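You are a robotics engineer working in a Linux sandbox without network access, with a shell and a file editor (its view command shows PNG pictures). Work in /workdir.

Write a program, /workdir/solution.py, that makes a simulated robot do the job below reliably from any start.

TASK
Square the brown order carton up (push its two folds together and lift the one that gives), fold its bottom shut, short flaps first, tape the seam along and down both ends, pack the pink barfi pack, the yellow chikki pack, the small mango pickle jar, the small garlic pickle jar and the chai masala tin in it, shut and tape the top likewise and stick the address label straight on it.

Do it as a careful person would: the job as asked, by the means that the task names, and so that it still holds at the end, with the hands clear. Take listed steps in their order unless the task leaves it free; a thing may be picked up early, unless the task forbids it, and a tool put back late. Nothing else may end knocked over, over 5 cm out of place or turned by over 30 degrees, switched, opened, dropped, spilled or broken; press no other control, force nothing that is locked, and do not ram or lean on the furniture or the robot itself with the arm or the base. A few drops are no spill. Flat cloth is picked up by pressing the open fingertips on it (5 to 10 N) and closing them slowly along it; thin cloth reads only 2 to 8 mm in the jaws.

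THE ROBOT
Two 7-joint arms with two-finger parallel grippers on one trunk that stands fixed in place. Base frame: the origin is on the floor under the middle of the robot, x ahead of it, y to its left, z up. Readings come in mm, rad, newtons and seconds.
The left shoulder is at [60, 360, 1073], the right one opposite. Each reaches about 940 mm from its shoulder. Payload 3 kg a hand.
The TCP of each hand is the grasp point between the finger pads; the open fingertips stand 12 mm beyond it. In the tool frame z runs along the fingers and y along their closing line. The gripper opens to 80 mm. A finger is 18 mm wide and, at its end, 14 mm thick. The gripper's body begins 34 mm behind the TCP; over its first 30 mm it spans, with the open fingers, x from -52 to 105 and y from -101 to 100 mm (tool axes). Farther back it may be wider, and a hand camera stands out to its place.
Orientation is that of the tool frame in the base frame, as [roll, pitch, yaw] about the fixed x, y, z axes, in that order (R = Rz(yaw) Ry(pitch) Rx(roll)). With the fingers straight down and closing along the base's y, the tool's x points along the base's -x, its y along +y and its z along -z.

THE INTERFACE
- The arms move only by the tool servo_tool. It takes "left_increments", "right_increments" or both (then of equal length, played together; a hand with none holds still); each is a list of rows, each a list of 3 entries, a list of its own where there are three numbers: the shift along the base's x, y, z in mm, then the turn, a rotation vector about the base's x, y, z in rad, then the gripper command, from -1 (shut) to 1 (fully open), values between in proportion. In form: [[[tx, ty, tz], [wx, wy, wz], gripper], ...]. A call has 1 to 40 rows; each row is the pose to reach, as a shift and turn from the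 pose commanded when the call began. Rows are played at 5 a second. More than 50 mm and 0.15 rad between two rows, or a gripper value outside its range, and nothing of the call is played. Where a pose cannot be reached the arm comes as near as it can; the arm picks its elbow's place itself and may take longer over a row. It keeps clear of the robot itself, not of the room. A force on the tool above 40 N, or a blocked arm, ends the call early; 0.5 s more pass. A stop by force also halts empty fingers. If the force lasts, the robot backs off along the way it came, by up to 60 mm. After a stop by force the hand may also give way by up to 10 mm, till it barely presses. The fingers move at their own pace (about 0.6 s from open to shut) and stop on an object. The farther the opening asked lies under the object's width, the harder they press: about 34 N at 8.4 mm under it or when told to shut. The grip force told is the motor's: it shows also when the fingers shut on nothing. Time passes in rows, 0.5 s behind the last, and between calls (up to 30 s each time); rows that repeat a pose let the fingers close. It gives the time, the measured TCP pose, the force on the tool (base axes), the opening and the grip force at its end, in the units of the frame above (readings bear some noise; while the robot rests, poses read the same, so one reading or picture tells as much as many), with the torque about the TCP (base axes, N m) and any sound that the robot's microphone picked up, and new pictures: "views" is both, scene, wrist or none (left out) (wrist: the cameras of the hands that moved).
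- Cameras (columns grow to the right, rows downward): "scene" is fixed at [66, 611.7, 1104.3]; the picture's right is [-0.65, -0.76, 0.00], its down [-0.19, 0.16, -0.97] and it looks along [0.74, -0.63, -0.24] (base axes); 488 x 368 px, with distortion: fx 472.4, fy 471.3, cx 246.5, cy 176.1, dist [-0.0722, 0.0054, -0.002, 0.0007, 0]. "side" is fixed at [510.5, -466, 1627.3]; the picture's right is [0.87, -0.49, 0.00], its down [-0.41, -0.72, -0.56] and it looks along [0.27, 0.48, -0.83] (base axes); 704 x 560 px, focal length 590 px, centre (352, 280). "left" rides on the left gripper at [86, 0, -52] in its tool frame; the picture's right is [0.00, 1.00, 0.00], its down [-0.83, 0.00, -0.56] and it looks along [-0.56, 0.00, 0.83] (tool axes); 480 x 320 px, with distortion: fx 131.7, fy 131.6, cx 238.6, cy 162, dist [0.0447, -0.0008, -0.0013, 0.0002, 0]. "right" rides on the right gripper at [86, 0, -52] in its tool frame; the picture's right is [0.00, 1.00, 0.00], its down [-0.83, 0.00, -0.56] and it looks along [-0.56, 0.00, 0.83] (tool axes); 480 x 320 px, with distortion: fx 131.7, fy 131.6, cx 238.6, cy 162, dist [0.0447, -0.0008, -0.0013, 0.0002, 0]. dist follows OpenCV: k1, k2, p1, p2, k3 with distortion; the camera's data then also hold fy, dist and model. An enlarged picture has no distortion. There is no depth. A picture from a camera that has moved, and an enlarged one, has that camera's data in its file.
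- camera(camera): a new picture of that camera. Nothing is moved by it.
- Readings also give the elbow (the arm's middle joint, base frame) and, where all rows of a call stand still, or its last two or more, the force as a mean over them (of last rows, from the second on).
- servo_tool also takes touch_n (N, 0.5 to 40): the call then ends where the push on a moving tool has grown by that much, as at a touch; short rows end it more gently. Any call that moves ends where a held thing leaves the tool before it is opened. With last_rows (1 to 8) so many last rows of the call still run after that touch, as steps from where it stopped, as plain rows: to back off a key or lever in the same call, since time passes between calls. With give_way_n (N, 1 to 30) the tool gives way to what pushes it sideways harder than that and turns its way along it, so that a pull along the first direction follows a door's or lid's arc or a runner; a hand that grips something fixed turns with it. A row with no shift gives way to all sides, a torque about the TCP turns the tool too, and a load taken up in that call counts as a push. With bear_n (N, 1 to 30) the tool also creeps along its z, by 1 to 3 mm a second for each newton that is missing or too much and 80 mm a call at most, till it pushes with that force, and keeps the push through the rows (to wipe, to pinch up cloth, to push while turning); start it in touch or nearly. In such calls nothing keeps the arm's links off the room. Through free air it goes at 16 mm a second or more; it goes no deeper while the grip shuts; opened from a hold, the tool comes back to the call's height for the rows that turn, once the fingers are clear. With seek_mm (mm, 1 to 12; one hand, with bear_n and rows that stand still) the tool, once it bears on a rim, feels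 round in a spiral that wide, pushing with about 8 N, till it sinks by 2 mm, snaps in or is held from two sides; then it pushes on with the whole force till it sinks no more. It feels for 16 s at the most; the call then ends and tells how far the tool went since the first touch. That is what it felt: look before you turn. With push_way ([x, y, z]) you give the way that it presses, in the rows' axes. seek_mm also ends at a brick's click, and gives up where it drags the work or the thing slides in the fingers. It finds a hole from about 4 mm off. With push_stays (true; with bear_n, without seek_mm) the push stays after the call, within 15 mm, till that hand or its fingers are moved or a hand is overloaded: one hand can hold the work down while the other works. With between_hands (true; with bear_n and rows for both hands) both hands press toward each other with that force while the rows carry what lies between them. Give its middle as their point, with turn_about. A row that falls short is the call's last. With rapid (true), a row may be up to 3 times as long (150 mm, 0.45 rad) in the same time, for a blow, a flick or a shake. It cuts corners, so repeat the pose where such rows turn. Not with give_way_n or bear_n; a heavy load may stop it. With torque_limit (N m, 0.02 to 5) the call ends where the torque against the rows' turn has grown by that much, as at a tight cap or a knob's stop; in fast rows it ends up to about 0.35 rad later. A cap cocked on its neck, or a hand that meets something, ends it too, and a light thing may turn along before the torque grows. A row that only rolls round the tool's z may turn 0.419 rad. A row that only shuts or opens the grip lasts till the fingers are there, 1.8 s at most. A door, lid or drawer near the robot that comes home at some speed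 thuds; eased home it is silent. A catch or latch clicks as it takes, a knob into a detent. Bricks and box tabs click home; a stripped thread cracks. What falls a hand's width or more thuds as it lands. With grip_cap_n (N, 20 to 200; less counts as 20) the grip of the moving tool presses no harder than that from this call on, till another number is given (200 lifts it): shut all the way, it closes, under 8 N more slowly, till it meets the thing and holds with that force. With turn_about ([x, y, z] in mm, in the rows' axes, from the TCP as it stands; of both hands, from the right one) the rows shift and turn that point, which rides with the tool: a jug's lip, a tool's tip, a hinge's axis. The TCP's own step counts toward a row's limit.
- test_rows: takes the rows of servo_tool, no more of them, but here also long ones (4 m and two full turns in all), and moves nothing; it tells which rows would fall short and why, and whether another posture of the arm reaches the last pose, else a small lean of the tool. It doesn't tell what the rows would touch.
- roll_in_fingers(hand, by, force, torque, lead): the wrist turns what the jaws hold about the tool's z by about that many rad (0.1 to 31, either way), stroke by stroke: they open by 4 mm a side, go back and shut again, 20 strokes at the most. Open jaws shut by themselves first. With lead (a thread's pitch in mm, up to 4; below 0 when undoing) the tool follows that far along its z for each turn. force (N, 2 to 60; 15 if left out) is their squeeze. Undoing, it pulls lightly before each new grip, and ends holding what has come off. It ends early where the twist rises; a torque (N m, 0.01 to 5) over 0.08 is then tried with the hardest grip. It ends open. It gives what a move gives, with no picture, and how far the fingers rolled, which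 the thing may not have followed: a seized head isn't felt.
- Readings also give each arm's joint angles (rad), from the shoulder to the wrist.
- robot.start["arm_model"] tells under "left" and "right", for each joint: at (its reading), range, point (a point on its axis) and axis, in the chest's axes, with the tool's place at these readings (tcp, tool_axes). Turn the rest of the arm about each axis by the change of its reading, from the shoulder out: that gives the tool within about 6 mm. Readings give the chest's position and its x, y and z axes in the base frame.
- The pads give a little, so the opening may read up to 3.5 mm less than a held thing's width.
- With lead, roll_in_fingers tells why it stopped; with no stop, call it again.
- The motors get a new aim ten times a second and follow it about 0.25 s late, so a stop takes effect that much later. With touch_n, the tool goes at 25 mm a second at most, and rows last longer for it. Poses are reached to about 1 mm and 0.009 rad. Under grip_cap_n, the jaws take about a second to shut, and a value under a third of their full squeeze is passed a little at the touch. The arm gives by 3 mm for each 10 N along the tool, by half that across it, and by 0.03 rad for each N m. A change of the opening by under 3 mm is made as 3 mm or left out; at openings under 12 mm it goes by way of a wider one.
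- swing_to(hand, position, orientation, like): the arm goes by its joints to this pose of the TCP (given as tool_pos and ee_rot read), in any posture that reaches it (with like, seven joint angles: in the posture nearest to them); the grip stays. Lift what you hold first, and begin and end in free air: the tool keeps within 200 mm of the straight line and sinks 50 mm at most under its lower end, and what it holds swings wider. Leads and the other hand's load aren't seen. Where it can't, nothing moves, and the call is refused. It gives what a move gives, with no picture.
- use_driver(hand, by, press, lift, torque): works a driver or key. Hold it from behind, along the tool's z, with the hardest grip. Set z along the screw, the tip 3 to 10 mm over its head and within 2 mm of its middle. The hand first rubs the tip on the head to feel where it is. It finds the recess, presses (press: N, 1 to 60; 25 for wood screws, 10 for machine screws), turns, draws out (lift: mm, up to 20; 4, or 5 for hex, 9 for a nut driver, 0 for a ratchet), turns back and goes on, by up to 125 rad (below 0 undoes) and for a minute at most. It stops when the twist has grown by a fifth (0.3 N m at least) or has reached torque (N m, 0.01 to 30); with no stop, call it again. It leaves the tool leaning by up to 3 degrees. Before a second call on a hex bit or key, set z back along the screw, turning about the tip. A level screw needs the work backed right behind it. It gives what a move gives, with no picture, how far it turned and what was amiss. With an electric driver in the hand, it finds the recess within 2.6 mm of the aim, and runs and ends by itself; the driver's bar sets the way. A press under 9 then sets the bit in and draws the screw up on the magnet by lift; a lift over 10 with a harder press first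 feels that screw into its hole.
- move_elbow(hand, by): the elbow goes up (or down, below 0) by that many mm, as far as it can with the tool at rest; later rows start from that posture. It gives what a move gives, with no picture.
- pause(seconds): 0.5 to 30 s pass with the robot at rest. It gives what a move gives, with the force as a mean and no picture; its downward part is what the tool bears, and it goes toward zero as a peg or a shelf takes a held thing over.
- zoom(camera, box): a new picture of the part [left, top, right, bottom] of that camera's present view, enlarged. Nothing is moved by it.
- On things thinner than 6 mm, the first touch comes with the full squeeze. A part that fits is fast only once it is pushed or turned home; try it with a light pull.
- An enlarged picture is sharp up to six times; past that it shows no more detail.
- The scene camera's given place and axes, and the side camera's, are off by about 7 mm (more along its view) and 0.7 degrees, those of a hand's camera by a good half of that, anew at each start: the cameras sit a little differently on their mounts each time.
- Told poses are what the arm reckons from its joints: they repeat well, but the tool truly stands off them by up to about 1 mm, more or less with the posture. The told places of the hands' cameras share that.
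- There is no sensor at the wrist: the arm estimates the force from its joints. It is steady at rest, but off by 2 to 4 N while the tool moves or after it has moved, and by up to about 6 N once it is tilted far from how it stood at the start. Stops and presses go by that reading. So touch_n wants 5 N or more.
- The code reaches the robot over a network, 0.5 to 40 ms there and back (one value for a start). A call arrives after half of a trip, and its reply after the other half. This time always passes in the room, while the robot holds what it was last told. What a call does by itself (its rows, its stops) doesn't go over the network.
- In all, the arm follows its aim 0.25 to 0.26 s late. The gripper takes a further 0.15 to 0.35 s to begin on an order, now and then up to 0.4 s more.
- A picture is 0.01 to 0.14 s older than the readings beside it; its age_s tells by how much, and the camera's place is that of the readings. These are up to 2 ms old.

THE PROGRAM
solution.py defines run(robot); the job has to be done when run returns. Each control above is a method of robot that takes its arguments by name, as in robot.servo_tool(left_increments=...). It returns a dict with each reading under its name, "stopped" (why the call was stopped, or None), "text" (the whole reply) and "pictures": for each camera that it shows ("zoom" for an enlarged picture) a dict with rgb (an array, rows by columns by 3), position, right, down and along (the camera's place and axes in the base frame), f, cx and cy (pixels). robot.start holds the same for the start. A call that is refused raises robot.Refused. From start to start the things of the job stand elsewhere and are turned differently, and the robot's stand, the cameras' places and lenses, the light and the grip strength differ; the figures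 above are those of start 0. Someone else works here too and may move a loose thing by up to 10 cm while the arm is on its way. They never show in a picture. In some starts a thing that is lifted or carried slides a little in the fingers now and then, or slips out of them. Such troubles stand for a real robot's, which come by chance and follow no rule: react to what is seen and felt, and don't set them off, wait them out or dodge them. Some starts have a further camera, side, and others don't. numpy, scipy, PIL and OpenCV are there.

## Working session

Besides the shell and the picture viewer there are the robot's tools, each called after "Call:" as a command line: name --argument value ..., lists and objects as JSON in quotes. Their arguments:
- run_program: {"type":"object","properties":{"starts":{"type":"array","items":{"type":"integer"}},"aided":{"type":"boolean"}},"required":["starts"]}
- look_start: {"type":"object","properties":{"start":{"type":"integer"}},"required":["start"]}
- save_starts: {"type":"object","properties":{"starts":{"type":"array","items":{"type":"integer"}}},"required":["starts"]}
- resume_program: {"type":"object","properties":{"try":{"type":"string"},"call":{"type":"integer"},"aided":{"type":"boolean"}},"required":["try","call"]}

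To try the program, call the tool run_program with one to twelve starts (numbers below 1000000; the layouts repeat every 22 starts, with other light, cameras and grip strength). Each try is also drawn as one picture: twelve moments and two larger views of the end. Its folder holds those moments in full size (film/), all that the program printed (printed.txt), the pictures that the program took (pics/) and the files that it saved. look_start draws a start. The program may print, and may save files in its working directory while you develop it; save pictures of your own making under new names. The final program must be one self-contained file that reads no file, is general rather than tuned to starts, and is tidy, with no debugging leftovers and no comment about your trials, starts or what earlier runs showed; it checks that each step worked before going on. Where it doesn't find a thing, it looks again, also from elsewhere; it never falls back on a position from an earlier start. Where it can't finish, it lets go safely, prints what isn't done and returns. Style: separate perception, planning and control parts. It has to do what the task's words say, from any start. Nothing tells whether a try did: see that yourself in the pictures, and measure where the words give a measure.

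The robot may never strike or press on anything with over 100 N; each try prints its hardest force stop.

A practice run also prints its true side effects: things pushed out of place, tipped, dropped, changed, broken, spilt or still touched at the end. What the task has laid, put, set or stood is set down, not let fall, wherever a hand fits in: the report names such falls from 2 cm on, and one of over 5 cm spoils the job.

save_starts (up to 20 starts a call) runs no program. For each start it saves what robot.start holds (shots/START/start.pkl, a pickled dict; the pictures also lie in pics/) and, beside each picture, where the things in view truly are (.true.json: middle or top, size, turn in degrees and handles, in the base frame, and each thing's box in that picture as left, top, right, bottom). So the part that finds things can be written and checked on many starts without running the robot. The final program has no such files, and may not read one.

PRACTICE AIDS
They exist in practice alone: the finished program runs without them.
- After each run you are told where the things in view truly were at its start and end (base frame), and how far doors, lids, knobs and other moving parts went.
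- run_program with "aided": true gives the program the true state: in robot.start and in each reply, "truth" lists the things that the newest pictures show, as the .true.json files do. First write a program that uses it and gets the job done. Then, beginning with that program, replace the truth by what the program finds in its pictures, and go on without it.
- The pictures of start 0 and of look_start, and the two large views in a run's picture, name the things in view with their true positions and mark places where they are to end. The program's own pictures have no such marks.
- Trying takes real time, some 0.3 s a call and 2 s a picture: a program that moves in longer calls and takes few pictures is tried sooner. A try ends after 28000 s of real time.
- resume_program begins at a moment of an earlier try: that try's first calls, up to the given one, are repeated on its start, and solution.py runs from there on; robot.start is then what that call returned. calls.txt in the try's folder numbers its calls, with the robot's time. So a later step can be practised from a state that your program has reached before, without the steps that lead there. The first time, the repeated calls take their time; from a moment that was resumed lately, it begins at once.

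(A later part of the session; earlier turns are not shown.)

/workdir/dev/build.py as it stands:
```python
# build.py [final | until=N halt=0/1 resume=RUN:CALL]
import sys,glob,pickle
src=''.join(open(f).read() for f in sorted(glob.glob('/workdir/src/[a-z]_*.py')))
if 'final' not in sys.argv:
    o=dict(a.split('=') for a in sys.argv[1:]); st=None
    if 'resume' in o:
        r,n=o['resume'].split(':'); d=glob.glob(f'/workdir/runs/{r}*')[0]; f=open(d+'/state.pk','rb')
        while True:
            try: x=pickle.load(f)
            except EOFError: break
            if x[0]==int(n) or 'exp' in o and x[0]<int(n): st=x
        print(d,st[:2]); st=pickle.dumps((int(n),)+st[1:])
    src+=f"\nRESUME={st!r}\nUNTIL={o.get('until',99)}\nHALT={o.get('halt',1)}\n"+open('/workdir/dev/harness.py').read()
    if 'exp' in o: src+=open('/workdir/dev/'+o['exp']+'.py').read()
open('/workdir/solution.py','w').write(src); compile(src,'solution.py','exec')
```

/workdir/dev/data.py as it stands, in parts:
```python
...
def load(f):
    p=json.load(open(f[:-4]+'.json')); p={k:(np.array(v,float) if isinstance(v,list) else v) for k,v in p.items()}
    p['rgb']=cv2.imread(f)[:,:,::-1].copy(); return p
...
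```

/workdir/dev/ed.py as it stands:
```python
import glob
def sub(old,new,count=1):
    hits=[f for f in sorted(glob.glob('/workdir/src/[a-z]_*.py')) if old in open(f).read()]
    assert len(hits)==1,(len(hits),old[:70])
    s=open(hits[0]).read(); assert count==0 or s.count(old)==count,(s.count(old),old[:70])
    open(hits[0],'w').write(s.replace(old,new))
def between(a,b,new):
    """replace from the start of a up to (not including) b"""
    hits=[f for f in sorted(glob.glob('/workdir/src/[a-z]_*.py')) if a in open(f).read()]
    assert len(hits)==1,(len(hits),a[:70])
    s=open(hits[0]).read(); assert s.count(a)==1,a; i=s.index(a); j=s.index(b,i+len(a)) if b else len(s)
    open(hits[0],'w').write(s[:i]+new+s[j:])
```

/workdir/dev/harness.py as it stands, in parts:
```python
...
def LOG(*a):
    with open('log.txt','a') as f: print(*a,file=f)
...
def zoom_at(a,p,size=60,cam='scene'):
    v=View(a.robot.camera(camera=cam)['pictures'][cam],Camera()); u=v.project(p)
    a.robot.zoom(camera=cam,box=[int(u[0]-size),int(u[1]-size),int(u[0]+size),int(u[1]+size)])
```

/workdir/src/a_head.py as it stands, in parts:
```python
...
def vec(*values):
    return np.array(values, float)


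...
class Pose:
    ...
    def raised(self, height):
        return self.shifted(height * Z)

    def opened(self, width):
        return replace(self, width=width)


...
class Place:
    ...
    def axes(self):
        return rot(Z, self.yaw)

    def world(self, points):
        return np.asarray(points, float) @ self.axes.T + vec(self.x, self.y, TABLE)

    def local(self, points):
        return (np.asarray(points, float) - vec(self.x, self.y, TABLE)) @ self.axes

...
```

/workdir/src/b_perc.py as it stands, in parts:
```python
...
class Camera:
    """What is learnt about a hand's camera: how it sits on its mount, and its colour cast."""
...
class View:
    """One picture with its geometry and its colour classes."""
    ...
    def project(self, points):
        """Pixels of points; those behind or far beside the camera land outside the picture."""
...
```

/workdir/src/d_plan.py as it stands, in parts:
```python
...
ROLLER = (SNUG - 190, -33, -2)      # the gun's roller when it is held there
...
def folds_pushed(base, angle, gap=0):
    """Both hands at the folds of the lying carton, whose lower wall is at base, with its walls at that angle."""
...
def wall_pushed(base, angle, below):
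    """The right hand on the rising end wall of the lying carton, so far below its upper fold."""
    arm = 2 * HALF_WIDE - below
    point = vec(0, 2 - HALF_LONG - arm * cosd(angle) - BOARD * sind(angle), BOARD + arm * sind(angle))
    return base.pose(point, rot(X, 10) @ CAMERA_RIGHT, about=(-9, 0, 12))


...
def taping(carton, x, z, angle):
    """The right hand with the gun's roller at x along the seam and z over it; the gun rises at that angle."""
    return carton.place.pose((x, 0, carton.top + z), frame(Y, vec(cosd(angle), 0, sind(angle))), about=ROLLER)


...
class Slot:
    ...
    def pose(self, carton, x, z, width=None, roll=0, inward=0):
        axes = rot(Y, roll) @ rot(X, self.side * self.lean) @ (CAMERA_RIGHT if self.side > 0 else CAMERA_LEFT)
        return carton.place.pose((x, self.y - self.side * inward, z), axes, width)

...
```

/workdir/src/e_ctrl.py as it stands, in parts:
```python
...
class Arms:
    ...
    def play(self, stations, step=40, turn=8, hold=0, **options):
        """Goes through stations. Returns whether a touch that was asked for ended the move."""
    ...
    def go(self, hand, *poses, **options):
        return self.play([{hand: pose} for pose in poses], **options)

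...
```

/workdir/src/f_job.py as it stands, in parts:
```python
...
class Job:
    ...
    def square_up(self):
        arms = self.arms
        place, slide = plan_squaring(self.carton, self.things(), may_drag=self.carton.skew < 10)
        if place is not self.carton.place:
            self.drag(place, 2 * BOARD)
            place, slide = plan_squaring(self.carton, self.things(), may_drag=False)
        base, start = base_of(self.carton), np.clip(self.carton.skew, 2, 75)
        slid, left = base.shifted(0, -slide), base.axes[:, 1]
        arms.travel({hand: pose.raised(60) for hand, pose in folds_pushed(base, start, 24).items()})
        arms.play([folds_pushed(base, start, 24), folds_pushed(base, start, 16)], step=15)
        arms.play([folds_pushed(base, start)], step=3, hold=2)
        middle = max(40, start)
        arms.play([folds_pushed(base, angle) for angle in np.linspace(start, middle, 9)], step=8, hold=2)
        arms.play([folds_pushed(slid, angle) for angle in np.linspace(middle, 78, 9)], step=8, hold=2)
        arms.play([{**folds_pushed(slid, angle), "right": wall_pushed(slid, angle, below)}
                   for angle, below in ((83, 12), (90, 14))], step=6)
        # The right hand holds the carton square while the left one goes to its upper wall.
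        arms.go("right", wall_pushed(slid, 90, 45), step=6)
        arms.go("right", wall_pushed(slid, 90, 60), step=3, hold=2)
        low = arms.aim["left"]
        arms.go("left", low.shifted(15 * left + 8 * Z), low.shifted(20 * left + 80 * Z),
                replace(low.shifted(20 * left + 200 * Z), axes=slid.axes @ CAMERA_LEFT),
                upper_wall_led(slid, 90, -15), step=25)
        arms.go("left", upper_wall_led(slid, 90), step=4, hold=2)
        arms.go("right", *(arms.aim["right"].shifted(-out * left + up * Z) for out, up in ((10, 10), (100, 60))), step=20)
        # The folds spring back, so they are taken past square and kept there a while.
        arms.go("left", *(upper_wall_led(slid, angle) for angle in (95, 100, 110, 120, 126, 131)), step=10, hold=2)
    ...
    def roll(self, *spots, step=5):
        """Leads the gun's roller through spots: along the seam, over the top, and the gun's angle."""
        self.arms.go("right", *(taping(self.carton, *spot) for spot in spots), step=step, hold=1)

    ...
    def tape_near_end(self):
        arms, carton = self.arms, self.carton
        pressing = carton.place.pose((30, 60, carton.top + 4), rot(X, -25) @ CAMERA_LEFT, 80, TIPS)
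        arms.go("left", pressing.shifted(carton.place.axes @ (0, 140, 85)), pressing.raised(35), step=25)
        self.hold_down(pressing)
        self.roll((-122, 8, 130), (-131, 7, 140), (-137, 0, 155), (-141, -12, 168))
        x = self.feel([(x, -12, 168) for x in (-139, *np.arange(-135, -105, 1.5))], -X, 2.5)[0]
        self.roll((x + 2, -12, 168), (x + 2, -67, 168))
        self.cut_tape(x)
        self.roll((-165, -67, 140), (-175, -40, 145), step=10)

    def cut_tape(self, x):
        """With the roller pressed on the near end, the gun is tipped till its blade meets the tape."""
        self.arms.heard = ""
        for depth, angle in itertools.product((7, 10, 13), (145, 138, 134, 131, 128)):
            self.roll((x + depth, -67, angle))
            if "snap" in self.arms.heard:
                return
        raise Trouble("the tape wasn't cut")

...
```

```bash
cd /workdir/dev; cat > e.py <<'EOF'
from ed import *
sub('''        arms.play([folds_pushed(base, start, 24), folds_pushed(base, start, 16)], step=15)
''','''        arms.play([{hand: pose.raised(8) for hand, pose in folds_pushed(base, start, 24).items()}], step=15, hold=1)
        arms.play([folds_pushed(base, start, 18)], step=2.5)
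''')
sub('''wall_pushed(slid, 90, 60), step=3, hold=2)''','''wall_pushed(slid, 90, 60), step=2, hold=2, touch_n=10)''')
sub('''        self.roll((x + 2, -12, 168), (x + 2, -67, 168))
        self.cut_tape(x)
        self.roll((-165, -67, 140), (-175, -40, 145), step=10)
''','''        self.roll((x + 2, -12, 168), (x + 2, -62, 168))
        self.cut_tape(x)
        self.roll((-165, -58, 140), (-175, -40, 145), step=10)
''')
sub('''        for depth, angle in itertools.product((7, 10, 13), (145, 138, 134, 131, 128)):
            self.roll((x + depth, -67, angle))
''','''        for (depth, z), angle in itertools.product(((8, -58), (10, -52), (12, -46)), (145, 138, 134, 131, 128, 125)):
            self.roll((x + depth, z, angle))
''')
EOF
python3 e.py; python3 build.py until=9
```

```text
(no output)
```

Call:
run_program --starts '[0,5,11]' --aided true

```text
start 0: the program ran to its end; ended at 125 s after 52 calls; force stops 0; side effects: none; picture: runs/072_start0/film.png
truly, at the start (base frame, mm): brown order carton middle [666.0, 41.0, 742.0], turned -91.0 degrees; pink barfi pack middle [820.0, 323.0, 758.0], turned 4.0 degrees; brown order carton inside top [622.0, 42.0, 828.0], turned -91.0 degrees; yellow chikki pack middle [874.0, 240.0, 755.0], turned 12.0 degrees; small mango pickle jar middle [638.0, 236.0, 761.0], turned -77.0 degrees; small garlic pickle jar middle [715.0, 328.0, 761.0], turned -95.0 degrees; chai masala tin middle [759.0, 214.0, 761.0], turned -94.0 degrees; address label middle [885.0, -272.0, 815.0], turned -120.0 degrees; brown order carton back bottom flap middle [569.0, -127.0, 752.0], turned to 0.0 degrees (shut 90.0, open 0.0); brown order carton right bottom flap middle [572.0, -162.0, 745.0], turned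 to -0.0 degrees (shut 90.0, open 0.0); brown order carton back wall middle [663.0, -129.0, 752.0], turned to 178.0 degrees (shut 90.0, open 0.0); brown order carton front bottom flap middle [573.0, 43.0, 742.0], turned to 0.0 degrees (shut 90.0, open 0.0); brown order carton right wall middle [662.0, -164.0, 745.0], turned to 2.0 degrees (shut 90.0, open 0.0); brown order carton left bottom flap middle [577.0, 78.0, 749.0], turned to 0.0 degrees (shut 90.0, open 0.0); brown order carton left wall middle [667.0, 76.0, 749.0], turned to 2.0 degrees (shut 90.0, open 0.0); brown order carton back top flap middle [757.0, -131.0, 752.0], turned to 0.0 degrees (shut 90.0, open 0.0)
truly, at the end (base frame, mm): brown order carton middle [663.0, 24.0, 742.0], turned -91.0 degrees; pink barfi pack middle [820.0, 323.0, 758.0], turned 4.0 degrees; brown order carton inside top [619.0, 24.0, 828.0], turned -91.0 degrees; yellow chikki pack middle [874.0, 240.0, 755.0], turned 12.0 degrees; small mango pickle jar middle [638.0, 236.0, 761.0], turned -77.0 degrees; small garlic pickle jar middle [715.0, 328.0, 761.0], turned -95.0 degrees; chai masala tin middle [759.0, 214.0, 761.0], turned -94.0 degrees; address label middle [885.0, -272.0, 815.0], turned -120.0 degrees; brown order carton back wall middle [661.0, -127.0, 824.0], turned to 152.7 degrees (shut 90.0, open 0.0); brown order carton back bottom flap middle [567.0, -126.0, 824.0], turned to 0.0 degrees (shut 90.0, open 0.0); brown order carton back top flap middle [755.0, -129.0, 824.0], turned to 0.0 degrees (shut 90.0, open 0.0); brown order carton left wall middle [664.0, 69.0, 784.0], turned to 27.3 degrees (shut 90.0, open 0.0); brown order carton right wall middle [661.0, -173.0, 781.0], turned to 27.3 degrees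 (shut 90.0, open 0.0); brown order carton left top flap middle [754.0, 68.0, 784.0], turned to 0.0 degrees (shut 90.0, open 0.0); brown order carton left bottom flap middle [574.0, 70.0, 784.0], turned to 0.0 degrees (shut 90.0, open 0.0); brown order carton right bottom flap middle [571.0, -171.0, 781.0], turned to -0.0 degrees (shut 90.0, open 0.0)
truly, parts that move: brown order carton back bottom flap turns from 90 (shut) to 0 (open) degrees: 0 at the start, 0 to 0 on the way, 0 at the end; brown order carton right bottom flap turns from 90 (shut) to 0 (open) degrees: -0 at the start, -0 to -0 on the way, -0 at the end; brown order carton back wall turns from 90 (shut) to 0 (open) degrees: 178 at the start, 92.9 to 178 on the way, 152.7 at the end; brown order carton front bottom flap turns from 90 (shut) to 0 (open) degrees: 0 at the start, 0 to 0.1 on the way, 0.1 at the end; brown order carton right wall turns from 90 (shut) to 0 (open) degrees: 2 at the start, 2 to 87.1 on the way, 27.3 at the end; brown order carton left bottom flap turns from 90 (shut) to 0 (open) degrees: 0 at the start, 0 to 0 on the way, 0 at the end; brown order carton left wall turns from 90 (shut) to 0 (open) degrees: 2 at the start, 2 to 87.1 on the way, 27.3 at the end; brown order carton back top flap turns from 90 (shut) to 0 (open) degrees: 0 at the start, 0 to 0 on the way, 0 at the end
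TROUBLE square the carton up 52 the carton isn't as expected

start 5: the program ran to its end; ended at 565 s after 229 calls; force stops 0; side effects: none; picture: runs/072_start5/film.png
truly, at the start (base frame, mm): brown order carton middle [722.0, 62.0, 742.0], turned -87.0 degrees; pink barfi pack middle [788.0, 357.0, 758.0], turned 7.0 degrees; brown order carton inside top [678.0, 60.0, 828.0], turned -87.0 degrees; yellow chikki pack middle [899.0, 223.0, 755.0], turned -20.0 degrees; small mango pickle jar middle [659.0, 239.0, 761.0], turned -73.0 degrees; small garlic pickle jar middle [633.0, 341.0, 761.0], turned -88.0 degrees; chai masala tin middle [750.0, 252.0, 761.0], turned -93.0 degrees; address label middle [911.0, -274.0, 815.0], turned -82.0 degrees; brown order carton back bottom flap middle [637.0, -113.0, 752.0], turned to 0.0 degrees (shut 90.0, open 0.0); brown order carton right bottom flap middle [642.0, -147.0, 745.0], turned to -0.0 degrees (shut 90.0, open 0.0); brown order carton back wall middle [730.0, -108.0, 752.0], turned to 178.0 degrees (shut 90.0, open 0.0); brown order carton right wall middle [732.0, -143.0, 745.0], turned to 2.0 degrees (shut 90.0, open 0.0); brown order carton front bottom flap middle [628.0, 57.0, 742.0], turned to 0.0 degrees (shut 90.0, open 0.0); brown order carton left bottom flap middle [630.0, 92.0, 749.0], turned to 0.0 degrees (shut 90.0, open 0.0); brown order carton back top flap middle [824.0, -103.0, 752.0], turned to 0.0 degrees (shut 90.0, open 0.0); brown order carton right top flap middle [822.0, -139.0, 745.0], turned to -0.0 degrees (shut 90.0, open 0.0)
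truly, at the end (base frame, mm): brown order carton middle [624.0, -142.0, 792.0], turned 156.0 degrees; pink barfi pack middle [788.0, 357.0, 758.0], turned 7.0 degrees; brown order carton inside top [660.0, -63.0, 748.0], turned 156.0 degrees; yellow chikki pack middle [899.0, 223.0, 755.0], turned -20.0 degrees; small mango pickle jar middle [659.0, 239.0, 761.0], turned -73.0 degrees; small garlic pickle jar middle [633.0, 341.0, 761.0], turned -88.0 degrees; chai masala tin middle [565.0, -53.0, 768.0], turned -29.0 degrees; address label middle [911.0, -274.0, 815.0], turned -82.0 degrees; brown order carton front top flap middle [624.0, -142.0, 886.0], turned to -0.1 degrees (shut 90.0, open 0.0); brown order carton right top flap middle [548.0, -13.0, 882.0], turned to -0.9 degrees (shut 90.0, open 0.0); brown order carton back top flap middle [695.0, 15.0, 886.0], turned to 0.9 degrees (shut 90.0, open 0.0); brown order carton left top flap middle [771.0, -113.0, 882.0], turned to 0.0 degrees (shut 90.0, open 0.0); brown order carton right wall middle [549.0, -13.0, 792.0], turned to 89.8 degrees (shut 90.0, open 0.0); brown order carton back wall middle [695.0, 16.0, 792.0], turned to 90.2 degrees (shut 90.0, open 0.0); brown order carton left wall middle [771.0, -113.0, 792.0], turned to 89.8 degrees (shut 90.0, open 0.0); brown order carton front bottom flap middle [642.0, -103.0, 742.0], turned to 90.0 degrees (shut 90.0, open 0.0)
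truly, parts that move: brown order carton back bottom flap turns from 90 (shut) to 0 (open) degrees: 0 at the start, 0 to 90.3 on the way, 90 at the end; brown order carton right bottom flap turns from 90 (shut) to 0 (open) degrees: -0 at the start, -0 to 115.9 on the way, 89.8 at the end; brown order carton back wall turns from 90 (shut) to 0 (open) degrees: 178 at the start, 46.9 to 178 on the way, 90.2 at the end; brown order carton right wall turns from 90 (shut) to 0 (open) degrees: 2 at the start, 2 to 133.1 on the way, 89.8 at the end; brown order carton front bottom flap turns from 90 (shut) to 0 (open) degrees: 0 at the start, -0.1 to 90.3 on the way, 90 at the end; brown order carton left bottom flap turns from 90 (shut) to 0 (open) degrees: 0 at the start, 0 to 116.8 on the way, 89.8 at the end; brown order carton back top flap turns from 90 (shut) to 0 (open) degrees: 0 at the start, -1.5 to 3.4 on the way, 0.9 at the end; brown order carton right top flap turns from 90 (shut) to 0 (open) degrees: -0 at the start, -0.9 to -0 on the way, -0.9 at the end
TROUBLE pack the goods 229 a pose is out of reach

start 11: the program ran to its end; ended at 552 s after 214 calls; force stops 0; side effects: none; picture: runs/072_start11/film.png
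truly, at the start (base frame, mm): brown order carton middle [696.0, 47.0, 742.0], turned -92.0 degrees; pink barfi pack middle [760.0, 356.0, 758.0], turned 24.0 degrees; brown order carton inside top [651.0, 49.0, 828.0], turned -92.0 degrees; yellow chikki pack middle [857.0, 216.0, 755.0], turned 0.0 degrees; small mango pickle jar middle [651.0, 247.0, 761.0], turned -72.0 degrees; small garlic pickle jar middle [603.0, 350.0, 761.0], turned -116.0 degrees; chai masala tin middle [763.0, 227.0, 761.0], turned -79.0 degrees; address label middle [799.0, -324.0, 815.0], turned -89.0 degrees; brown order carton back wall middle [689.0, -122.0, 752.0], turned to 178.0 degrees (shut 90.0, open 0.0); brown order carton back bottom flap middle [595.0, -118.0, 752.0], turned to 0.0 degrees (shut 90.0, open 0.0); brown order carton right bottom flap middle [597.0, -154.0, 745.0], turned to -0.0 degrees (shut 90.0, open 0.0); brown order carton back top flap middle [782.0, -126.0, 752.0], turned to 0.0 degrees (shut 90.0, open 0.0); brown order carton left bottom flap middle [607.0, 86.0, 749.0], turned to 0.0 degrees (shut 90.0, open 0.0); brown order carton front bottom flap middle [602.0, 51.0, 742.0], turned to 0.0 degrees (shut 90.0, open 0.0); brown order carton left wall middle [697.0, 82.0, 749.0], turned to 2.0 degrees (shut 90.0, open 0.0); label feeder middle [825.0, -323.0, 777.0], turned -89.0 degrees
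truly, at the end (base frame, mm): brown order carton middle [629.0, -142.0, 792.0], turned 156.0 degrees; pink barfi pack middle [760.0, 356.0, 758.0], turned 24.0 degrees; brown order carton inside top [665.0, -62.0, 748.0], turned 156.0 degrees; yellow chikki pack middle [857.0, 216.0, 755.0], turned 0.0 degrees; small mango pickle jar middle [651.0, 247.0, 761.0], turned -72.0 degrees; small garlic pickle jar middle [603.0, 350.0, 761.0], turned -116.0 degrees; chai masala tin middle [570.0, -51.0, 768.0], turned -15.0 degrees; address label middle [799.0, -324.0, 815.0], turned -89.0 degrees; brown order carton front top flap middle [629.0, -142.0, 886.0], turned to 0.1 degrees (shut 90.0, open 0.0); brown order carton right top flap middle [553.0, -13.0, 882.0], turned to -0.4 degrees (shut 90.0, open 0.0); brown order carton back top flap middle [699.0, 17.0, 886.0], turned to 1.1 degrees (shut 90.0, open 0.0); brown order carton left top flap middle [776.0, -111.0, 882.0], turned to 0.0 degrees (shut 90.0, open 0.0); brown order carton right wall middle [553.0, -13.0, 792.0], turned to 89.7 degrees (shut 90.0, open 0.0); brown order carton back wall middle [699.0, 17.0, 792.0], turned to 90.3 degrees (shut 90.0, open 0.0); brown order carton left wall middle [776.0, -111.0, 792.0], turned to 89.7 degrees (shut 90.0, open 0.0); brown order carton front bottom flap middle [647.0, -102.0, 742.0], turned to 90.1 degrees (shut 90.0, open 0.0)
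truly, parts that move: brown order carton back wall turns from 90 (shut) to 0 (open) degrees: 178 at the start, 47.5 to 178 on the way, 90.3 at the end; brown order carton back bottom flap turns from 90 (shut) to 0 (open) degrees: 0 at the start, 0 to 90.3 on the way, 90.1 at the end; brown order carton right bottom flap turns from 90 (shut) to 0 (open) degrees: -0 at the start, -0 to 116.1 on the way, 89.8 at the end; brown order carton back top flap turns from 90 (shut) to 0 (open) degrees: 0 at the start, 0 to 5.8 on the way, 1.1 at the end; brown order carton left bottom flap turns from 90 (shut) to 0 (open) degrees: 0 at the start, 0 to 116.8 on the way, 89.8 at the end; brown order carton front bottom flap turns from 90 (shut) to 0 (open) degrees: 0 at the start, -0.1 to 90.3 on the way, 90.1 at the end; brown order carton left wall turns from 90 (shut) to 0 (open) degrees: 2 at the start, 2 to 132.5 on the way, 89.7 at the end; brown order carton front top flap turns from 90 (shut) to 0 (open) degrees: 0 at the start, 0 to 5.8 on the way, 0.1 at the end
TROUBLE pack the goods 214 a pose is out of reach
```

```bash
cd /workdir/runs; sed -n '/^#33 /,$p' 072_start0/log.txt | cut -c1-260; for s in 5 11; do echo; grep "cut_tape" 072_start$s/log.txt | cut -c1-160; done; sed -n '/== 8 pack/,$p' 072_start11/log.txt | cut -c1-330
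```

```text
#33 t65 g>square_up l[665.4  61.6 759.3] F[-0.2  2.8 -1.6] w48.1 r[ 661.  -253.3  914.8] F[ 0.4 -5.4 -0.9] w48.1 
#34 t67 g>square_up l[665.3  77.  761.7] F[-0.4  4.1 -0.3] w48.1 r[ 661.5 -220.4  909.6] F[-1.7 -8.5 -1.6] w48.1 
#35 t68 g>square_up r[ 661.7 -220.2  878.3] F[-0.8 -7.7 -2.1] w48.1 
#36 t70 g>square_up r[ 662.2 -219.7  876.6] F[-0.2 -5.6 -1. ] w48.1 stopped in row 6 (right hand): the force on the tool changed by as much as was asked; the commanded pose now lies on the row's line, as far along as the tool got
#37 t74 g>square_up l[664.3 -35.3 944.2] F[ 0.8 -0.9 -2.4] w48.1 
#38 t76 g>square_up l[664.2 -35.1 924.9] F[-0.3 -0.3 -1.1] w48.1 
#39 t78 g>square_up r[ 660.1 -318.6  936.2] F[ 0.7 -0.8 -2.8] w48.1 
#40 t81 g>square_up l[665.4  76.6 884.2] F[ 0.2 -1.2 -0.3] w48.1 
#41 t112 square_up>wait l[665.4  76.6 884.1] F[ 0.1 -0.9 -0.3] w48.1 r[ 660.2 -318.6  935.8] F[ 0.7 -0.8 -2.7] w48.1 
#42 t115 g>square_up l[663.9 -34.7 943.5] F[ 0.5  0.2 -0.9] w48.1 
#43 t117 travel>lift l[ 664.   -35.1 1059.8] F[ 0.2 -0.6 -2.2] w48.1 r[ 659.9 -319.3 1059.2] F[-1.4 -1.5 -0.2] w48.1 
#44 t119 look>travel l[ 631.9   42.9 1102.8] F[-0.9 -0.3 -2. ] w48.1 r[ 683.1 -213.8 1102.6] F[-0.4 -1.2 -2.6] w48.1 
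  find_carton  -> None | C[663.0, 24.0, 742.0]y-91.0t0 in[619.0, 24.0, 828.0]y-91.0 bwa=153 lwa=27 rwa=27 | pics [45, 46] 0.5s
#47 t122 look>travel l[ 580.7   17.8 1136.4] F[-0.1  0.3 -1.5] w48.1 r[ 736.2 -194.5 1136. ] F[-0.6 -1.7 -1.8] w48.1 
  find_carton  -> None | C[663.0, 24.0, 742.0]y-91.0t0 in[619.0, 24.0, 828.0]y-91.0 bwa=153 lwa=27 rwa=27 | pics [45, 46, 48, 49] 0.8s
#50 t125 look>travel l[ 665.6   48.8 1171.4] F[-0.1 -0.3 -3.5] w48.1 r[ 649.1 -217.7 1171.1] F[-0.2 -2.  -1.7] w48.1 
  find_carton  -> None | C[663.0, 24.0, 742.0]y-91.0t0 in[619.0, 24.0, 828.0]y-91.0 bwa=153 lwa=27 rwa=27 | pics [48, 49, 51, 52] 1.0s
!! the carton isn't as expected
== end #52 t125

#156 t410 cut_tape>roll r[440.3  27.9 995.2] F[-3.8 -1.2 -3.4] w22.8 M[0.0, 0.46, -0.17] 
#157 t411 cut_tape>roll r[ 455.4   22.2 1009.5] F[-1.6 -2.5 -3.2] w22.8 M[0.05, 0.32, -0.14] 
#158 t413 cut_tape>roll r[ 465.4   18.7 1016.3] F[-2.3 -0.8 -3.6] w22.8 M[-0.02, 0.56, -0.23] 
#159 t414 cut_tape>roll r[ 470.7   17.2 1020.9] F[-4.4 -0.3 -1.9] w22.8 M[-0.03, 0.43, -0.17] 
#160 t415 cut_tape>roll r[ 476.8   15.5 1025.8] F[-9.6  0.5  0.8] w22.8 M[0.15, 0.96, -0.09] 
#161 t416 cut_tape>roll r[ 483.9   12.8 1030.9] F[-8.6  1.3  3.1] w23.4 M[-0.05, 0.78, -0.04] 
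#162 t419 cut_tape>roll r[ 442.8   27.  1001.5] F[-1.2 -1.8 -2.1] w23.4 M[0.01, 0.44, 0.02] 
#163 t421 cut_tape>roll r[ 457.4   21.2 1014.9] F[-0.7 -0.3 -3.7] w23.4 M[0.24, 0.46, -0.1] 
#164 t422 cut_tape>roll r[ 466.6   17.7 1022. ] F[-1.7 -1.1 -3.3] w23.4 M[0.0, 0.65, -0.06] 
#165 t423 cut_tape>roll r[ 474.    15.5 1026.9] F[-1.9 -1.1 -3.1] w23.4 M[-0.03, 0.37, -0.17] 
#166 t425 cut_tape>roll r[ 480.5   13.2 1030.8] F[-4.4 -0.8 -2.2] w23.4 M[0.19, 0.5, -0.13] 
#167 t426 cut_tape>roll r[ 487.5   11.2 1035.7] F[-7.9 -0.4  1.2] w23.4 M[0.11, 0.84, -0.18] 
#168 t429 cut_tape>roll r[ 443.9   26.8 1007.6] F[-1.  -2.4 -2.1] w23.4 M[0.07, 0.27, 0.13] 
#169 t430 cut_tape>roll r[ 459.4   20.5 1020.8] F[-2.8 -1.8 -2. ] w23.4 M[-0.25, 0.59, -0.29] 
#170 t432 cut_tape>roll r[ 468.7   17.  1028. ] F[-1.8 -2.  -2.3] w23.4 M[-0.14, 0.42, -0.13] 
#171 t433 cut_tape>roll r[ 475.4   14.6 1032.5] F[-0.9 -1.7 -2.3] w23.4 M[-0.04, 0.53, 0.06] 
#172 t434 cut_tape>roll r[ 482.6   11.6 1037. ] F[-1.8 -1.2 -2.4] w23.4 M[-0.16, 0.53, -0.15] heard: snap

#155 t414 cut_tape>roll r[436.8  26.6 995.2] F[-9.3  2.9 -7.2] w21.8 M[0.41, 1.06, -0.23] 
#156 t415 cut_tape>roll r[ 451.8   20.8 1008. ] F[-7.3  2.8 -5.5] w21.8 M[0.39, 1.08, -0.14] 
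#157 t417 cut_tape>roll r[ 460.9   17.4 1015.1] F[-6.9  3.2 -4.5] w21.8 M[0.29, 0.72, -0.25] heard: snap
== 8 pack the goods #190 t502
#191 t505 rest>travel r[ 520.  -381.2 1080.1] F[1.8 2.  0.5] w39.8 
== 8 take #191
#192 t510 locate>travel l[696.9 228.1 906.6] F[ 3.4 -0.5 -0.8] w39.8 
  find_thing chai masala tin -> (762.4,227.3,0.0) | [763.0, 227.0, 761.0]y-79.0t0 | pics [193] 0.0s
  plan_grasp -> [(762.4,227.3,0.0) -180 0 0] 0.0s
#194 t511 pick>travel l[762.9 227.  836.3] F[1.7 1.9 0.2] w75.7 
#195 t513 take>pick l[762.9 227.1 776.2] F[ 0.9  1.8 -1. ] w75.7 
#196 t516 pick>grip l[762.9 227.1 776.2] F[ 0.9  1.7 -0.9] w52.6 g16.7 
#197 t517 take>pick l[762.2 227.  835.5] F[-0.2  0.2 -2. ] w52.6 
#198 t518 travel>lift l[762.4 227.3 989.6] F[ 1.3  1.3 -1.8] w52.6 
#199 t521 set_in>travel l[656.8 -81.6 990.1] F[-1.7  0.7  0.4] w52.6 
#200 t526 pack>set_in l[637.5 -81.9 794.7] F[ 2.2  0.8 -0.3] w52.6 
#201 t527 pack>set_in l[637.7 -82.1 783.5] F[-0.5  2.3  1.8] w52.6 
#202 t529 set_in>grip l[637.5 -81.9 783. ] F[0.4 1.6 0.1] w65.9 g0.1 
#203 t530 set_in>push_to_end l[637.7 -81.3 806.7] F[-0.9  1.2 -1.1] w65.9 
#204 t534 push_to_end>grip l[637.7 -82.2 806.7] F[ 0.1  0.  -0.7] w0.0 g31.9 
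#205 t537 set_in>push_to_end l[ 676.6 -104.5  793.6] F[ 1.   1.2 -0.4] w0.0 
#206 t539 set_in>push_to_end l[636.1 -87.2 784.4] F[1.8 0.3 2.9] w0.0 
#207 t542 set_in>push_to_end l[635.1 -86.8 784.3] F[0.5 1.2 0.8] w65.5 
#208 t543 set_in>push_to_end l[643.  -90.3 787.5] F[ 1.1  2.  -1.1] w41.7 
#209 t546 pack>set_in l[656.2 -81.6 989.7] F[-0.7 -1.3 -0.1] w29.6 
#210 t547 travel>lift l[ 656.6  -81.3 1060.2] F[1.1 1.7 0.3] w29.6 r[ 520.5 -381.  1080.2] F[ 2.7  2.2 -1.6] w39.8 
#211 t549 look>travel l[ 633.1   65.7 1112.4] F[0.6 1.3 1.3] w29.6 r[ 685.7 -190.5 1111. ] F[-0.2  0.1 -1.6] w39.8 
  find_carton  -> (664.6,-61.7,-24.1) skew89.5 [1.5 2.2 1.5 0.9] | C[629.0, -142.0, 792.0]y156.0t90 in[665.0, -62.0, 748.0]y156.0 bwa=90 rwa=90 lwa=90 rbof=90 | pics [212, 213] 0.6s
#214 t552 check_packed>travel l[ 638.5  -90.4 1069.4] F[0.6 8.3 0.1] w29.6 left hand out of reach, approached as far as the arm can: row 6 (row 6: the arm would meet the other arm; short by 4.0 mm and 0.017 rad)
!! a pose is out of reach
== end #214 t552
```

```bash
cd /workdir/runs; for s in 5 11; do grep -n "square_up" 072_start$s/log.txt | sed -n '7,13p' | cut -c1-150; grep "find_thing tape" 072_start$s/log.txt; done; ls 072_start5/pics | head -80 | tr '\n' ' '; python3 - <<'EOF'
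import json,glob
f=glob.glob('/workdir/shots/0/pics/*true.json')+glob.glob('/workdir/shots/0/*true.json')
for g in f:
    T=json.load(open(g)); T=T['things'] if isinstance(T,dict) else T
    for t in T:
        if 'tape' in t['name'] or 'gun' in t['name']: print(g,t)
EOF
```

```text
35:#33 t65 g>square_up l[700.1  76.5 759.2] F[-2.2  2.5  0.4] w47.9 r[ 702.8 -238.1  915.9] F[ 0.2 -5.7  3.6] w47.9 
36:#34 t67 g>square_up l[700.4  92.4 761.6] F[-3.7  2.9 -1. ] w47.9 r[ 702.9 -205.4  910.7] F[-1.1 -5.8  2. ] w47.9 
37:#35 t69 g>square_up r[ 703.1 -205.7  879. ] F[-0.4 -6.4  1.8] w47.9 
38:#36 t71 g>square_up r[ 703.2 -205.8  867. ] F[ 0.8 -6.3  7.1] w47.9 
39:#37 t75 g>square_up l[700.5 -22.1 943.9] F[-2.3  1.2 -0.8] w47.9 
40:#38 t77 g>square_up l[700.9 -22.  930.3] F[-3.5  0.9 10. ] w47.9 
41:#39 t79 g>square_up r[ 703.5 -304.1  923.9] F[ 0.5 -1.1 -0.1] w47.9 
  find_thing tape gun -> (681.0,-496.3,9.7) | [726.0, -470.0, 769.0]y10.0t0 | pics [11, 12, 14, 15] 0.4s
  find_thing tape gun -> (681.4,-496.1,9.8) |  | pics [120, 123] 0.1s
35:#33 t66 g>square_up l[678.9 108.9 759.4] F[ 2.6  5.3 -1.6] w48.0 r[ 615.6 -199.7  914.9] F[-0.5 -4.9  0.3] w48.0 
36:#34 t68 g>square_up l[681.9 123.8 762.1] F[ 1.8  4.8 -0.8] w48.0 r[ 621.9 -167.6  909.6] F[ 0.2 -3.8 -0.6] w48.0 
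37:#35 t70 g>square_up r[ 622.7 -167.3  878. ] F[-2.2 -6.2  1.2] w48.0 
38:#36 t72 g>square_up r[ 622.4 -167.1  876.1] F[-0.6 -2.5  2.6] w48.0 stopped in row 6 (right hand): the force on the tool changed by as much as was 
39:#37 t75 g>square_up l[659.8  14.9 944.2] F[-0.6  0.4 -0.7] w48.0 
40:#38 t77 g>square_up l[659.4  14.2 928.9] F[-0.6 -0.6  6.1] w47.6 
41:#39 t79 g>square_up r[ 601.3 -264.5  935.7] F[ 0.5  0.7 -0.4] w48.0 
  find_thing tape gun -> (695.5,-475.1,0.7) | [743.0, -458.0, 769.0]y1.0t0 | pics [11, 12, 14, 15] 0.4s
  find_thing tape gun -> (696.1,-475.1,1.0) |  | pics [120, 123] 0.1s
000_left.json 000_left.png 000_right.json 000_right.png 000_scene.json 000_scene.png 000_side.json 000_side.png 002_left.json 002_left.png 003_right.json 003_right.png 006_left.json 006_left.png 007_right.json 007_right.png 009_left.json 009_left.png 010_right.json 010_right.png 013_left.json 013_left.png 014_right.json 014_right.png 017_left.json 017_left.png 018_right.json 018_right.png 032_left.json 032_left.png 033_right.json 033_right.png 060_left.json 060_left.png 061_right.json 061_right.png 073_left.json 073_left.png 074_right.json 074_right.png 085_left.json 085_left.png 086_right.json 086_right.png 097_left.json 097_left.png 098_right.json 098_right.png 110_left.json 110_left.png 111_right.json 111_right.png 126_left.json 126_left.png 127_right.json 127_right.png 139_left.json 139_left.png 140_right.json 140_right.png 146_right.json 146_right.png 148_right.json 148_right.png 152_right.json 152_right.png 219_left.json 219_left.png 220_right.json 220_right.png 230_left.json 230_left.png 231_right.json 231_right.png 241_left.json 241_left.png 242_right.json 242_right.png 246_left.json 246_left.png 
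```

```bash
cd /workdir/dev; grep -n "tape_near_end" ../runs/072_start5/log.txt | cut -c1-170; cat > x4.py <<'EOF'
def experiment(j):
    a=j.arms; c=j.carton
    a.aim['right']=a.aim['right'].opened(0)
    j.carton=replace(c,upper=np.full(4,90.))
    p=a.pose('right'); loc=c.place.local(p.point+p.axes@vec(*ROLLER)); LOG('roller',loc-(0,0,c.top))
    x=loc[0]-2
    for ang in (168,145,134,128):
        j.roll((x+8 if ang<160 else x+2,-58,ang))
        zoom_at(a,c.place.world((-150,0,c.top-10)),48)
EOF
python3 build.py resume=072_start5:155 exp=x4
```

```text
148:#147 t387 tape>tape_near_end l[718.7  -7.  978.7] F[-3.1 -0.9 -0.7] w79.9 
149:#148 t388 tape_near_end>hold_down l[718.9  -6.3 945.8] F[-2.2 -0.3 -0.1] w79.9 
151:#150 t398 tape_near_end>roll r[387.9  47.3 984.9] F[-0.9 -1.6 -3. ] w22.1 M[0.18, 0.33, 0.13] 
152:#151 t400 tape_near_end>feel r[389.6  46.8 984.5] F[-1.  -1.5 -3.3] w22.1 M[0.05, 0.41, -0.1] 
153:#152 t401 tape_near_end>feel r[393.9  45.5 984.9] F[-0.9 -1.  -3.8] w22.1 M[0.09, 0.57, -0.21] 
154:#153 t402 tape_near_end>feel r[394.4  44.9 984.7] F[-2.3 -0.6 -3.4] w22.1 M[0.12, 0.45, -0.05] 
155:#154 t403 tape_near_end>feel r[395.4  44.8 984.8] F[-4.6  0.1 -3.2] w22.1 M[0.14, 0.68, -0.09] heard: rip
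156:#155 t406 tape_near_end>roll r[396.8  44.1 934.3] F[-5.2  0.3 -1.9] w22.1 M[0.13, 0.85, 0.06] heard: rip
174:#173 t437 tape_near_end>roll r[ 392.5   45.  1013.5] F[-1.4 -0.5 -2.4] w23.4 M[0.01, 0.51, -0.11] 
/workdir/runs/072_start5 (112, 6)
```

Call:
resume_program --try "072_start5" --call 155 --aided true

```text
start 5: the program ran to its end; ended at 415 s after 12 calls; force stops 0; side effects: order carton back bottom is still touched; order tape gun is still touched; picture: runs/073_start5/film.png
truly, at the start (base frame, mm): brown order carton middle [722.0, 62.0, 742.0], turned -87.0 degrees; pink barfi pack middle [788.0, 357.0, 758.0], turned 7.0 degrees; brown order carton inside top [678.0, 60.0, 828.0], turned -87.0 degrees; yellow chikki pack middle [899.0, 223.0, 755.0], turned -20.0 degrees; small mango pickle jar middle [659.0, 239.0, 761.0], turned -73.0 degrees; small garlic pickle jar middle [633.0, 341.0, 761.0], turned -88.0 degrees; chai masala tin middle [750.0, 252.0, 761.0], turned -93.0 degrees; address label middle [911.0, -274.0, 815.0], turned -82.0 degrees; brown order carton back bottom flap middle [637.0, -113.0, 752.0], turned to 0.0 degrees (shut 90.0, open 0.0); brown order carton right bottom flap middle [642.0, -147.0, 745.0], turned to -0.0 degrees (shut 90.0, open 0.0); brown order carton back wall middle [730.0, -108.0, 752.0], turned to 178.0 degrees (shut 90.0, open 0.0); brown order carton right wall middle [732.0, -143.0, 745.0], turned to 2.0 degrees (shut 90.0, open 0.0); brown order carton front bottom flap middle [628.0, 57.0, 742.0], turned to 0.0 degrees (shut 90.0, open 0.0); brown order carton left bottom flap middle [630.0, 92.0, 749.0], turned to 0.0 degrees (shut 90.0, open 0.0); brown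 order carton back top flap middle [824.0, -103.0, 752.0], turned to 0.0 degrees (shut 90.0, open 0.0); brown order carton right top flap middle [822.0, -139.0, 745.0], turned to -0.0 degrees (shut 90.0, open 0.0)
truly, at the end (base frame, mm): brown order carton middle [640.0, -142.0, 876.0], turned -20.0 degrees; pink barfi pack middle [788.0, 357.0, 758.0], turned 7.0 degrees; brown order carton inside top [671.0, -61.0, 921.0], turned -20.0 degrees; yellow chikki pack middle [899.0, 223.0, 755.0], turned -20.0 degrees; small mango pickle jar middle [659.0, 239.0, 761.0], turned -73.0 degrees; small garlic pickle jar middle [633.0, 341.0, 761.0], turned -88.0 degrees; chai masala tin middle [750.0, 252.0, 761.0], turned -93.0 degrees; address label middle [911.0, -274.0, 815.0], turned -82.0 degrees; brown order carton back bottom flap middle [686.0, -20.0, 927.0], turned to 90.3 degrees (shut 90.0, open 0.0); red tape gun middle [505.0, 5.0, 1012.0], turned -21.0 degrees; brown order carton back wall middle [701.0, 21.0, 876.0], turned to 90.2 degrees (shut 90.0, open 0.0); brown order carton front bottom flap middle [655.0, -102.0, 927.0], turned to 90.2 degrees (shut 90.0, open 0.0); brown order carton left bottom flap middle [597.0, -34.0, 923.0], turned to 90.0 degrees (shut 90.0, open 0.0); brown order carton back top flap middle [701.0, 20.0, 783.0], turned to 0.6 degrees (shut 90.0, open 0.0); brown order carton left wall middle [557.0, -18.0, 876.0], turned to 89.8 degrees (shut 90.0, open 0.0); brown order carton right top flap middle [785.0, -103.0, 786.0], turned to 0.0 degrees (shut 90.0, open 0.0)
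truly, parts that move: brown order carton back bottom flap turns from 90 (shut) to 0 (open) degrees: 0 at the start, 0 to 90.3 on the way, 90.3 at the end; brown order carton right bottom flap turns from 90 (shut) to 0 (open) degrees: -0 at the start, -0 to 115.9 on the way, 90 at the end; brown order carton back wall turns from 90 (shut) to 0 (open) degrees: 178 at the start, 46.9 to 178 on the way, 90.2 at the end; brown order carton right wall turns from 90 (shut) to 0 (open) degrees: 2 at the start, 2 to 133.1 on the way, 89.8 at the end; brown order carton front bottom flap turns from 90 (shut) to 0 (open) degrees: 0 at the start, -0.1 to 90.3 on the way, 90.2 at the end; brown order carton left bottom flap turns from 90 (shut) to 0 (open) degrees: 0 at the start, 0 to 116.8 on the way, 90 at the end; brown order carton back top flap turns from 90 (shut) to 0 (open) degrees: 0 at the start, -1.5 to 3.4 on the way, 0.6 at the end; brown order carton right top flap turns from 90 (shut) to 0 (open) degrees: -0 at the start, -0 to -0 on the way, 0 at the end
```

```bash
cd /workdir/dev; cut -c1-170 ../runs/073_start5/log.txt; python3 mont.py 073 2 640 zoom
```

```text
roller [-132.3    0.1  -64.1]
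#156 t407 experiment>roll r[396.8  45.5 938.6] F[-5.2 -0.2 -3.1] w22.1 M[0.22, 0.79, -0.16] 
#159 t410 experiment>roll r[439.9  29.6 996. ] F[-3.8 -0.7 -3.7] w22.8 M[0.39, 0.69, -0.05] 
#162 t413 experiment>roll r[ 465.1   20.9 1016.4] F[-3.1  0.1 -3.9] w22.8 M[0.06, 0.56, -0.24] heard: snap
#165 t415 experiment>roll r[ 477.4   16.5 1026.2] F[-9.2  0.1  0.5] w23.1 M[0.18, 0.88, 0.0] 
== end #167 t415
/workdir/runs/073_start5 4
```

View /tmp/a.png

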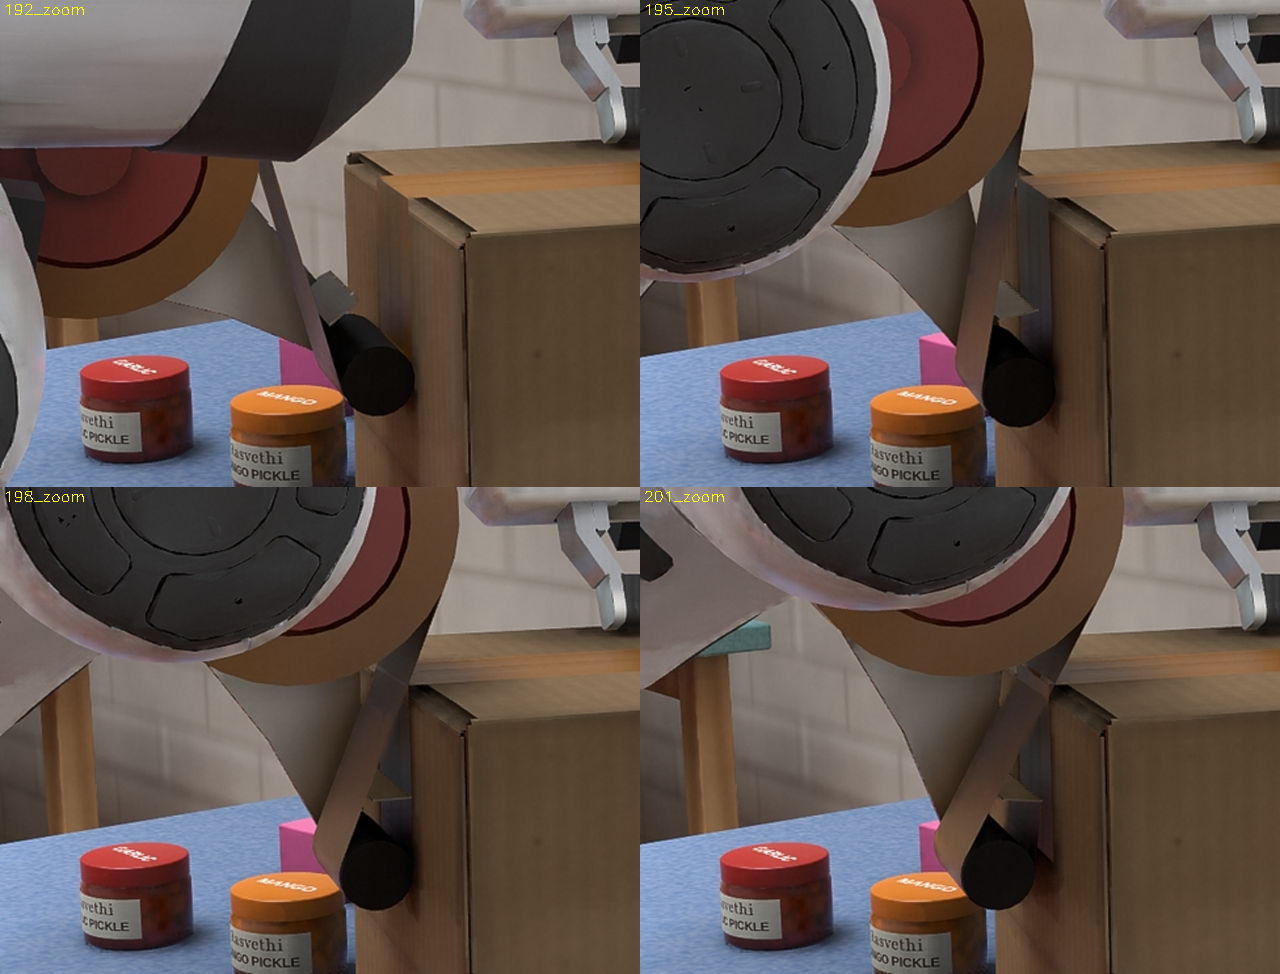

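```bash
cd /workdir/dev; cat > x4.py <<'EOF'
def experiment(j):
    a=j.arms; c=j.carton
    a.aim['right']=a.aim['right'].opened(0)
    j.carton=replace(c,upper=np.full(4,90.))
    p=a.pose('right'); loc=c.place.local(p.point+p.axes@vec(*ROLLER)); LOG('roller',loc-(0,0,c.top))
    x=loc[0]-2
    j.roll((x+2,-72,168),(x+3,-50,168))
    a.heard=''
    for ang in (145,138,134,131,128):
        j.roll((x+8,-50,ang))
        if 'snap' in a.heard: break
    j.roll((-165, -50, 140), (-175, -40, 145), step=10)
    a.go("right", taping(c, -170, 60, 130), taping(c, -100, 100, 130), step=25)
    zoom_at(a,c.place.world((-124,0,c.top-30)),42)
    v=View(a.robot.camera(camera='scene')['pictures']['scene'],Camera())
    LOG([v.project(c.place.world((-124,0,c.top-d))) for d in (0,30,60)])
EOF
python3 build.py resume=072_start5:155 exp=x4
```

```text
/workdir/runs/072_start5 (112, 6)
```

Call:
resume_program --try "072_start5" --call 155 --aided true

```text
start 5: the program ran to its end; ended at 421 s after 10 calls; force stops 0; side effects: order carton back bottom is still touched; order tape gun is still touched; picture: runs/074_start5/film.png
truly, at the start (base frame, mm): brown order carton middle [722.0, 62.0, 742.0], turned -87.0 degrees; pink barfi pack middle [788.0, 357.0, 758.0], turned 7.0 degrees; brown order carton inside top [678.0, 60.0, 828.0], turned -87.0 degrees; yellow chikki pack middle [899.0, 223.0, 755.0], turned -20.0 degrees; small mango pickle jar middle [659.0, 239.0, 761.0], turned -73.0 degrees; small garlic pickle jar middle [633.0, 341.0, 761.0], turned -88.0 degrees; chai masala tin middle [750.0, 252.0, 761.0], turned -93.0 degrees; address label middle [911.0, -274.0, 815.0], turned -82.0 degrees; brown order carton back bottom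 flap middle [637.0, -113.0, 752.0], turned to 0.0 degrees (shut 90.0, open 0.0); brown order carton right bottom flap middle [642.0, -147.0, 745.0], turned to -0.0 degrees (shut 90.0, open 0.0); brown order carton back wall middle [730.0, -108.0, 752.0], turned to 178.0 degrees (shut 90.0, open 0.0); brown order carton right wall middle [732.0, -143.0, 745.0], turned to 2.0 degrees (shut 90.0, open 0.0); brown order carton front bottom flap middle [628.0, 57.0, 742.0], turned to 0.0 degrees (shut 90.0, open 0.0); brown order carton left bottom flap middle [630.0, 92.0, 749.0], turned to 0.0 degrees (shut 90.0, open 0.0); brown order carton back top flap middle [824.0, -103.0, 752.0], turned to 0.0 degrees (shut 90.0, open 0.0); brown order carton right top flap middle [822.0, -139.0, 745.0], turned to -0.0 degrees (shut 90.0, open 0.0)
truly, at the end (base frame, mm): brown order carton middle [641.0, -142.0, 876.0], turned -20.0 degrees; pink barfi pack middle [788.0, 357.0, 758.0], turned 7.0 degrees; brown order carton inside top [671.0, -61.0, 921.0], turned -20.0 degrees; yellow chikki pack middle [899.0, 223.0, 755.0], turned -20.0 degrees; small mango pickle jar middle [659.0, 239.0, 761.0], turned -73.0 degrees; small garlic pickle jar middle [633.0, 341.0, 761.0], turned -88.0 degrees; chai masala tin middle [750.0, 252.0, 761.0], turned -93.0 degrees; address label middle [911.0, -274.0, 815.0], turned -82.0 degrees; brown order carton back bottom flap middle [686.0, -20.0, 927.0], turned to 90.3 degrees (shut 90.0, open 0.0); red tape gun middle [527.0, -5.0, 1168.0], turned -21.0 degrees; brown order carton back wall middle [701.0, 20.0, 876.0], turned to 90.2 degrees (shut 90.0, open 0.0); brown order carton front bottom flap middle [656.0, -102.0, 927.0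], turned to 90.2 degrees (shut 90.0, open 0.0); brown order carton left bottom flap middle [597.0, -34.0, 923.0], turned to 90.0 degrees (shut 90.0, open 0.0); brown order carton back top flap middle [701.0, 20.0, 783.0], turned to 0.5 degrees (shut 90.0, open 0.0); brown order carton left wall middle [557.0, -19.0, 876.0], turned to 89.8 degrees (shut 90.0, open 0.0); brown order carton right top flap middle [785.0, -103.0, 786.0], turned to 0.0 degrees (shut 90.0, open 0.0)
truly, parts that move: brown order carton back bottom flap turns from 90 (shut) to 0 (open) degrees: 0 at the start, 0 to 90.3 on the way, 90.3 at the end; brown order carton right bottom flap turns from 90 (shut) to 0 (open) degrees: -0 at the start, -0 to -0 on the way, -0 at the end; brown order carton back wall turns from 90 (shut) to 0 (open) degrees: 178 at the start, 90.2 to 178 on the way, 90.2 at the end; brown order carton right wall turns from 90 (shut) to 0 (open) degrees: 2 at the start, 2 to 2 on the way, 2 at the end; brown order carton front bottom flap turns from 90 (shut) to 0 (open) degrees: 0 at the start, 0 to 90.2 on the way, 90.2 at the end; brown order carton left bottom flap turns from 90 (shut) to 0 (open) degrees: 0 at the start, 0 to 90 on the way, 90 at the end; brown order carton back top flap turns from 90 (shut) to 0 (open) degrees: 0 at the start, 0 to 0.6 on the way, 0.5 at the end; brown order carton right top flap turns from 90 (shut) to 0 (open) degrees: -0 at the start, -0 to -0 on the way, 0 at the end
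```

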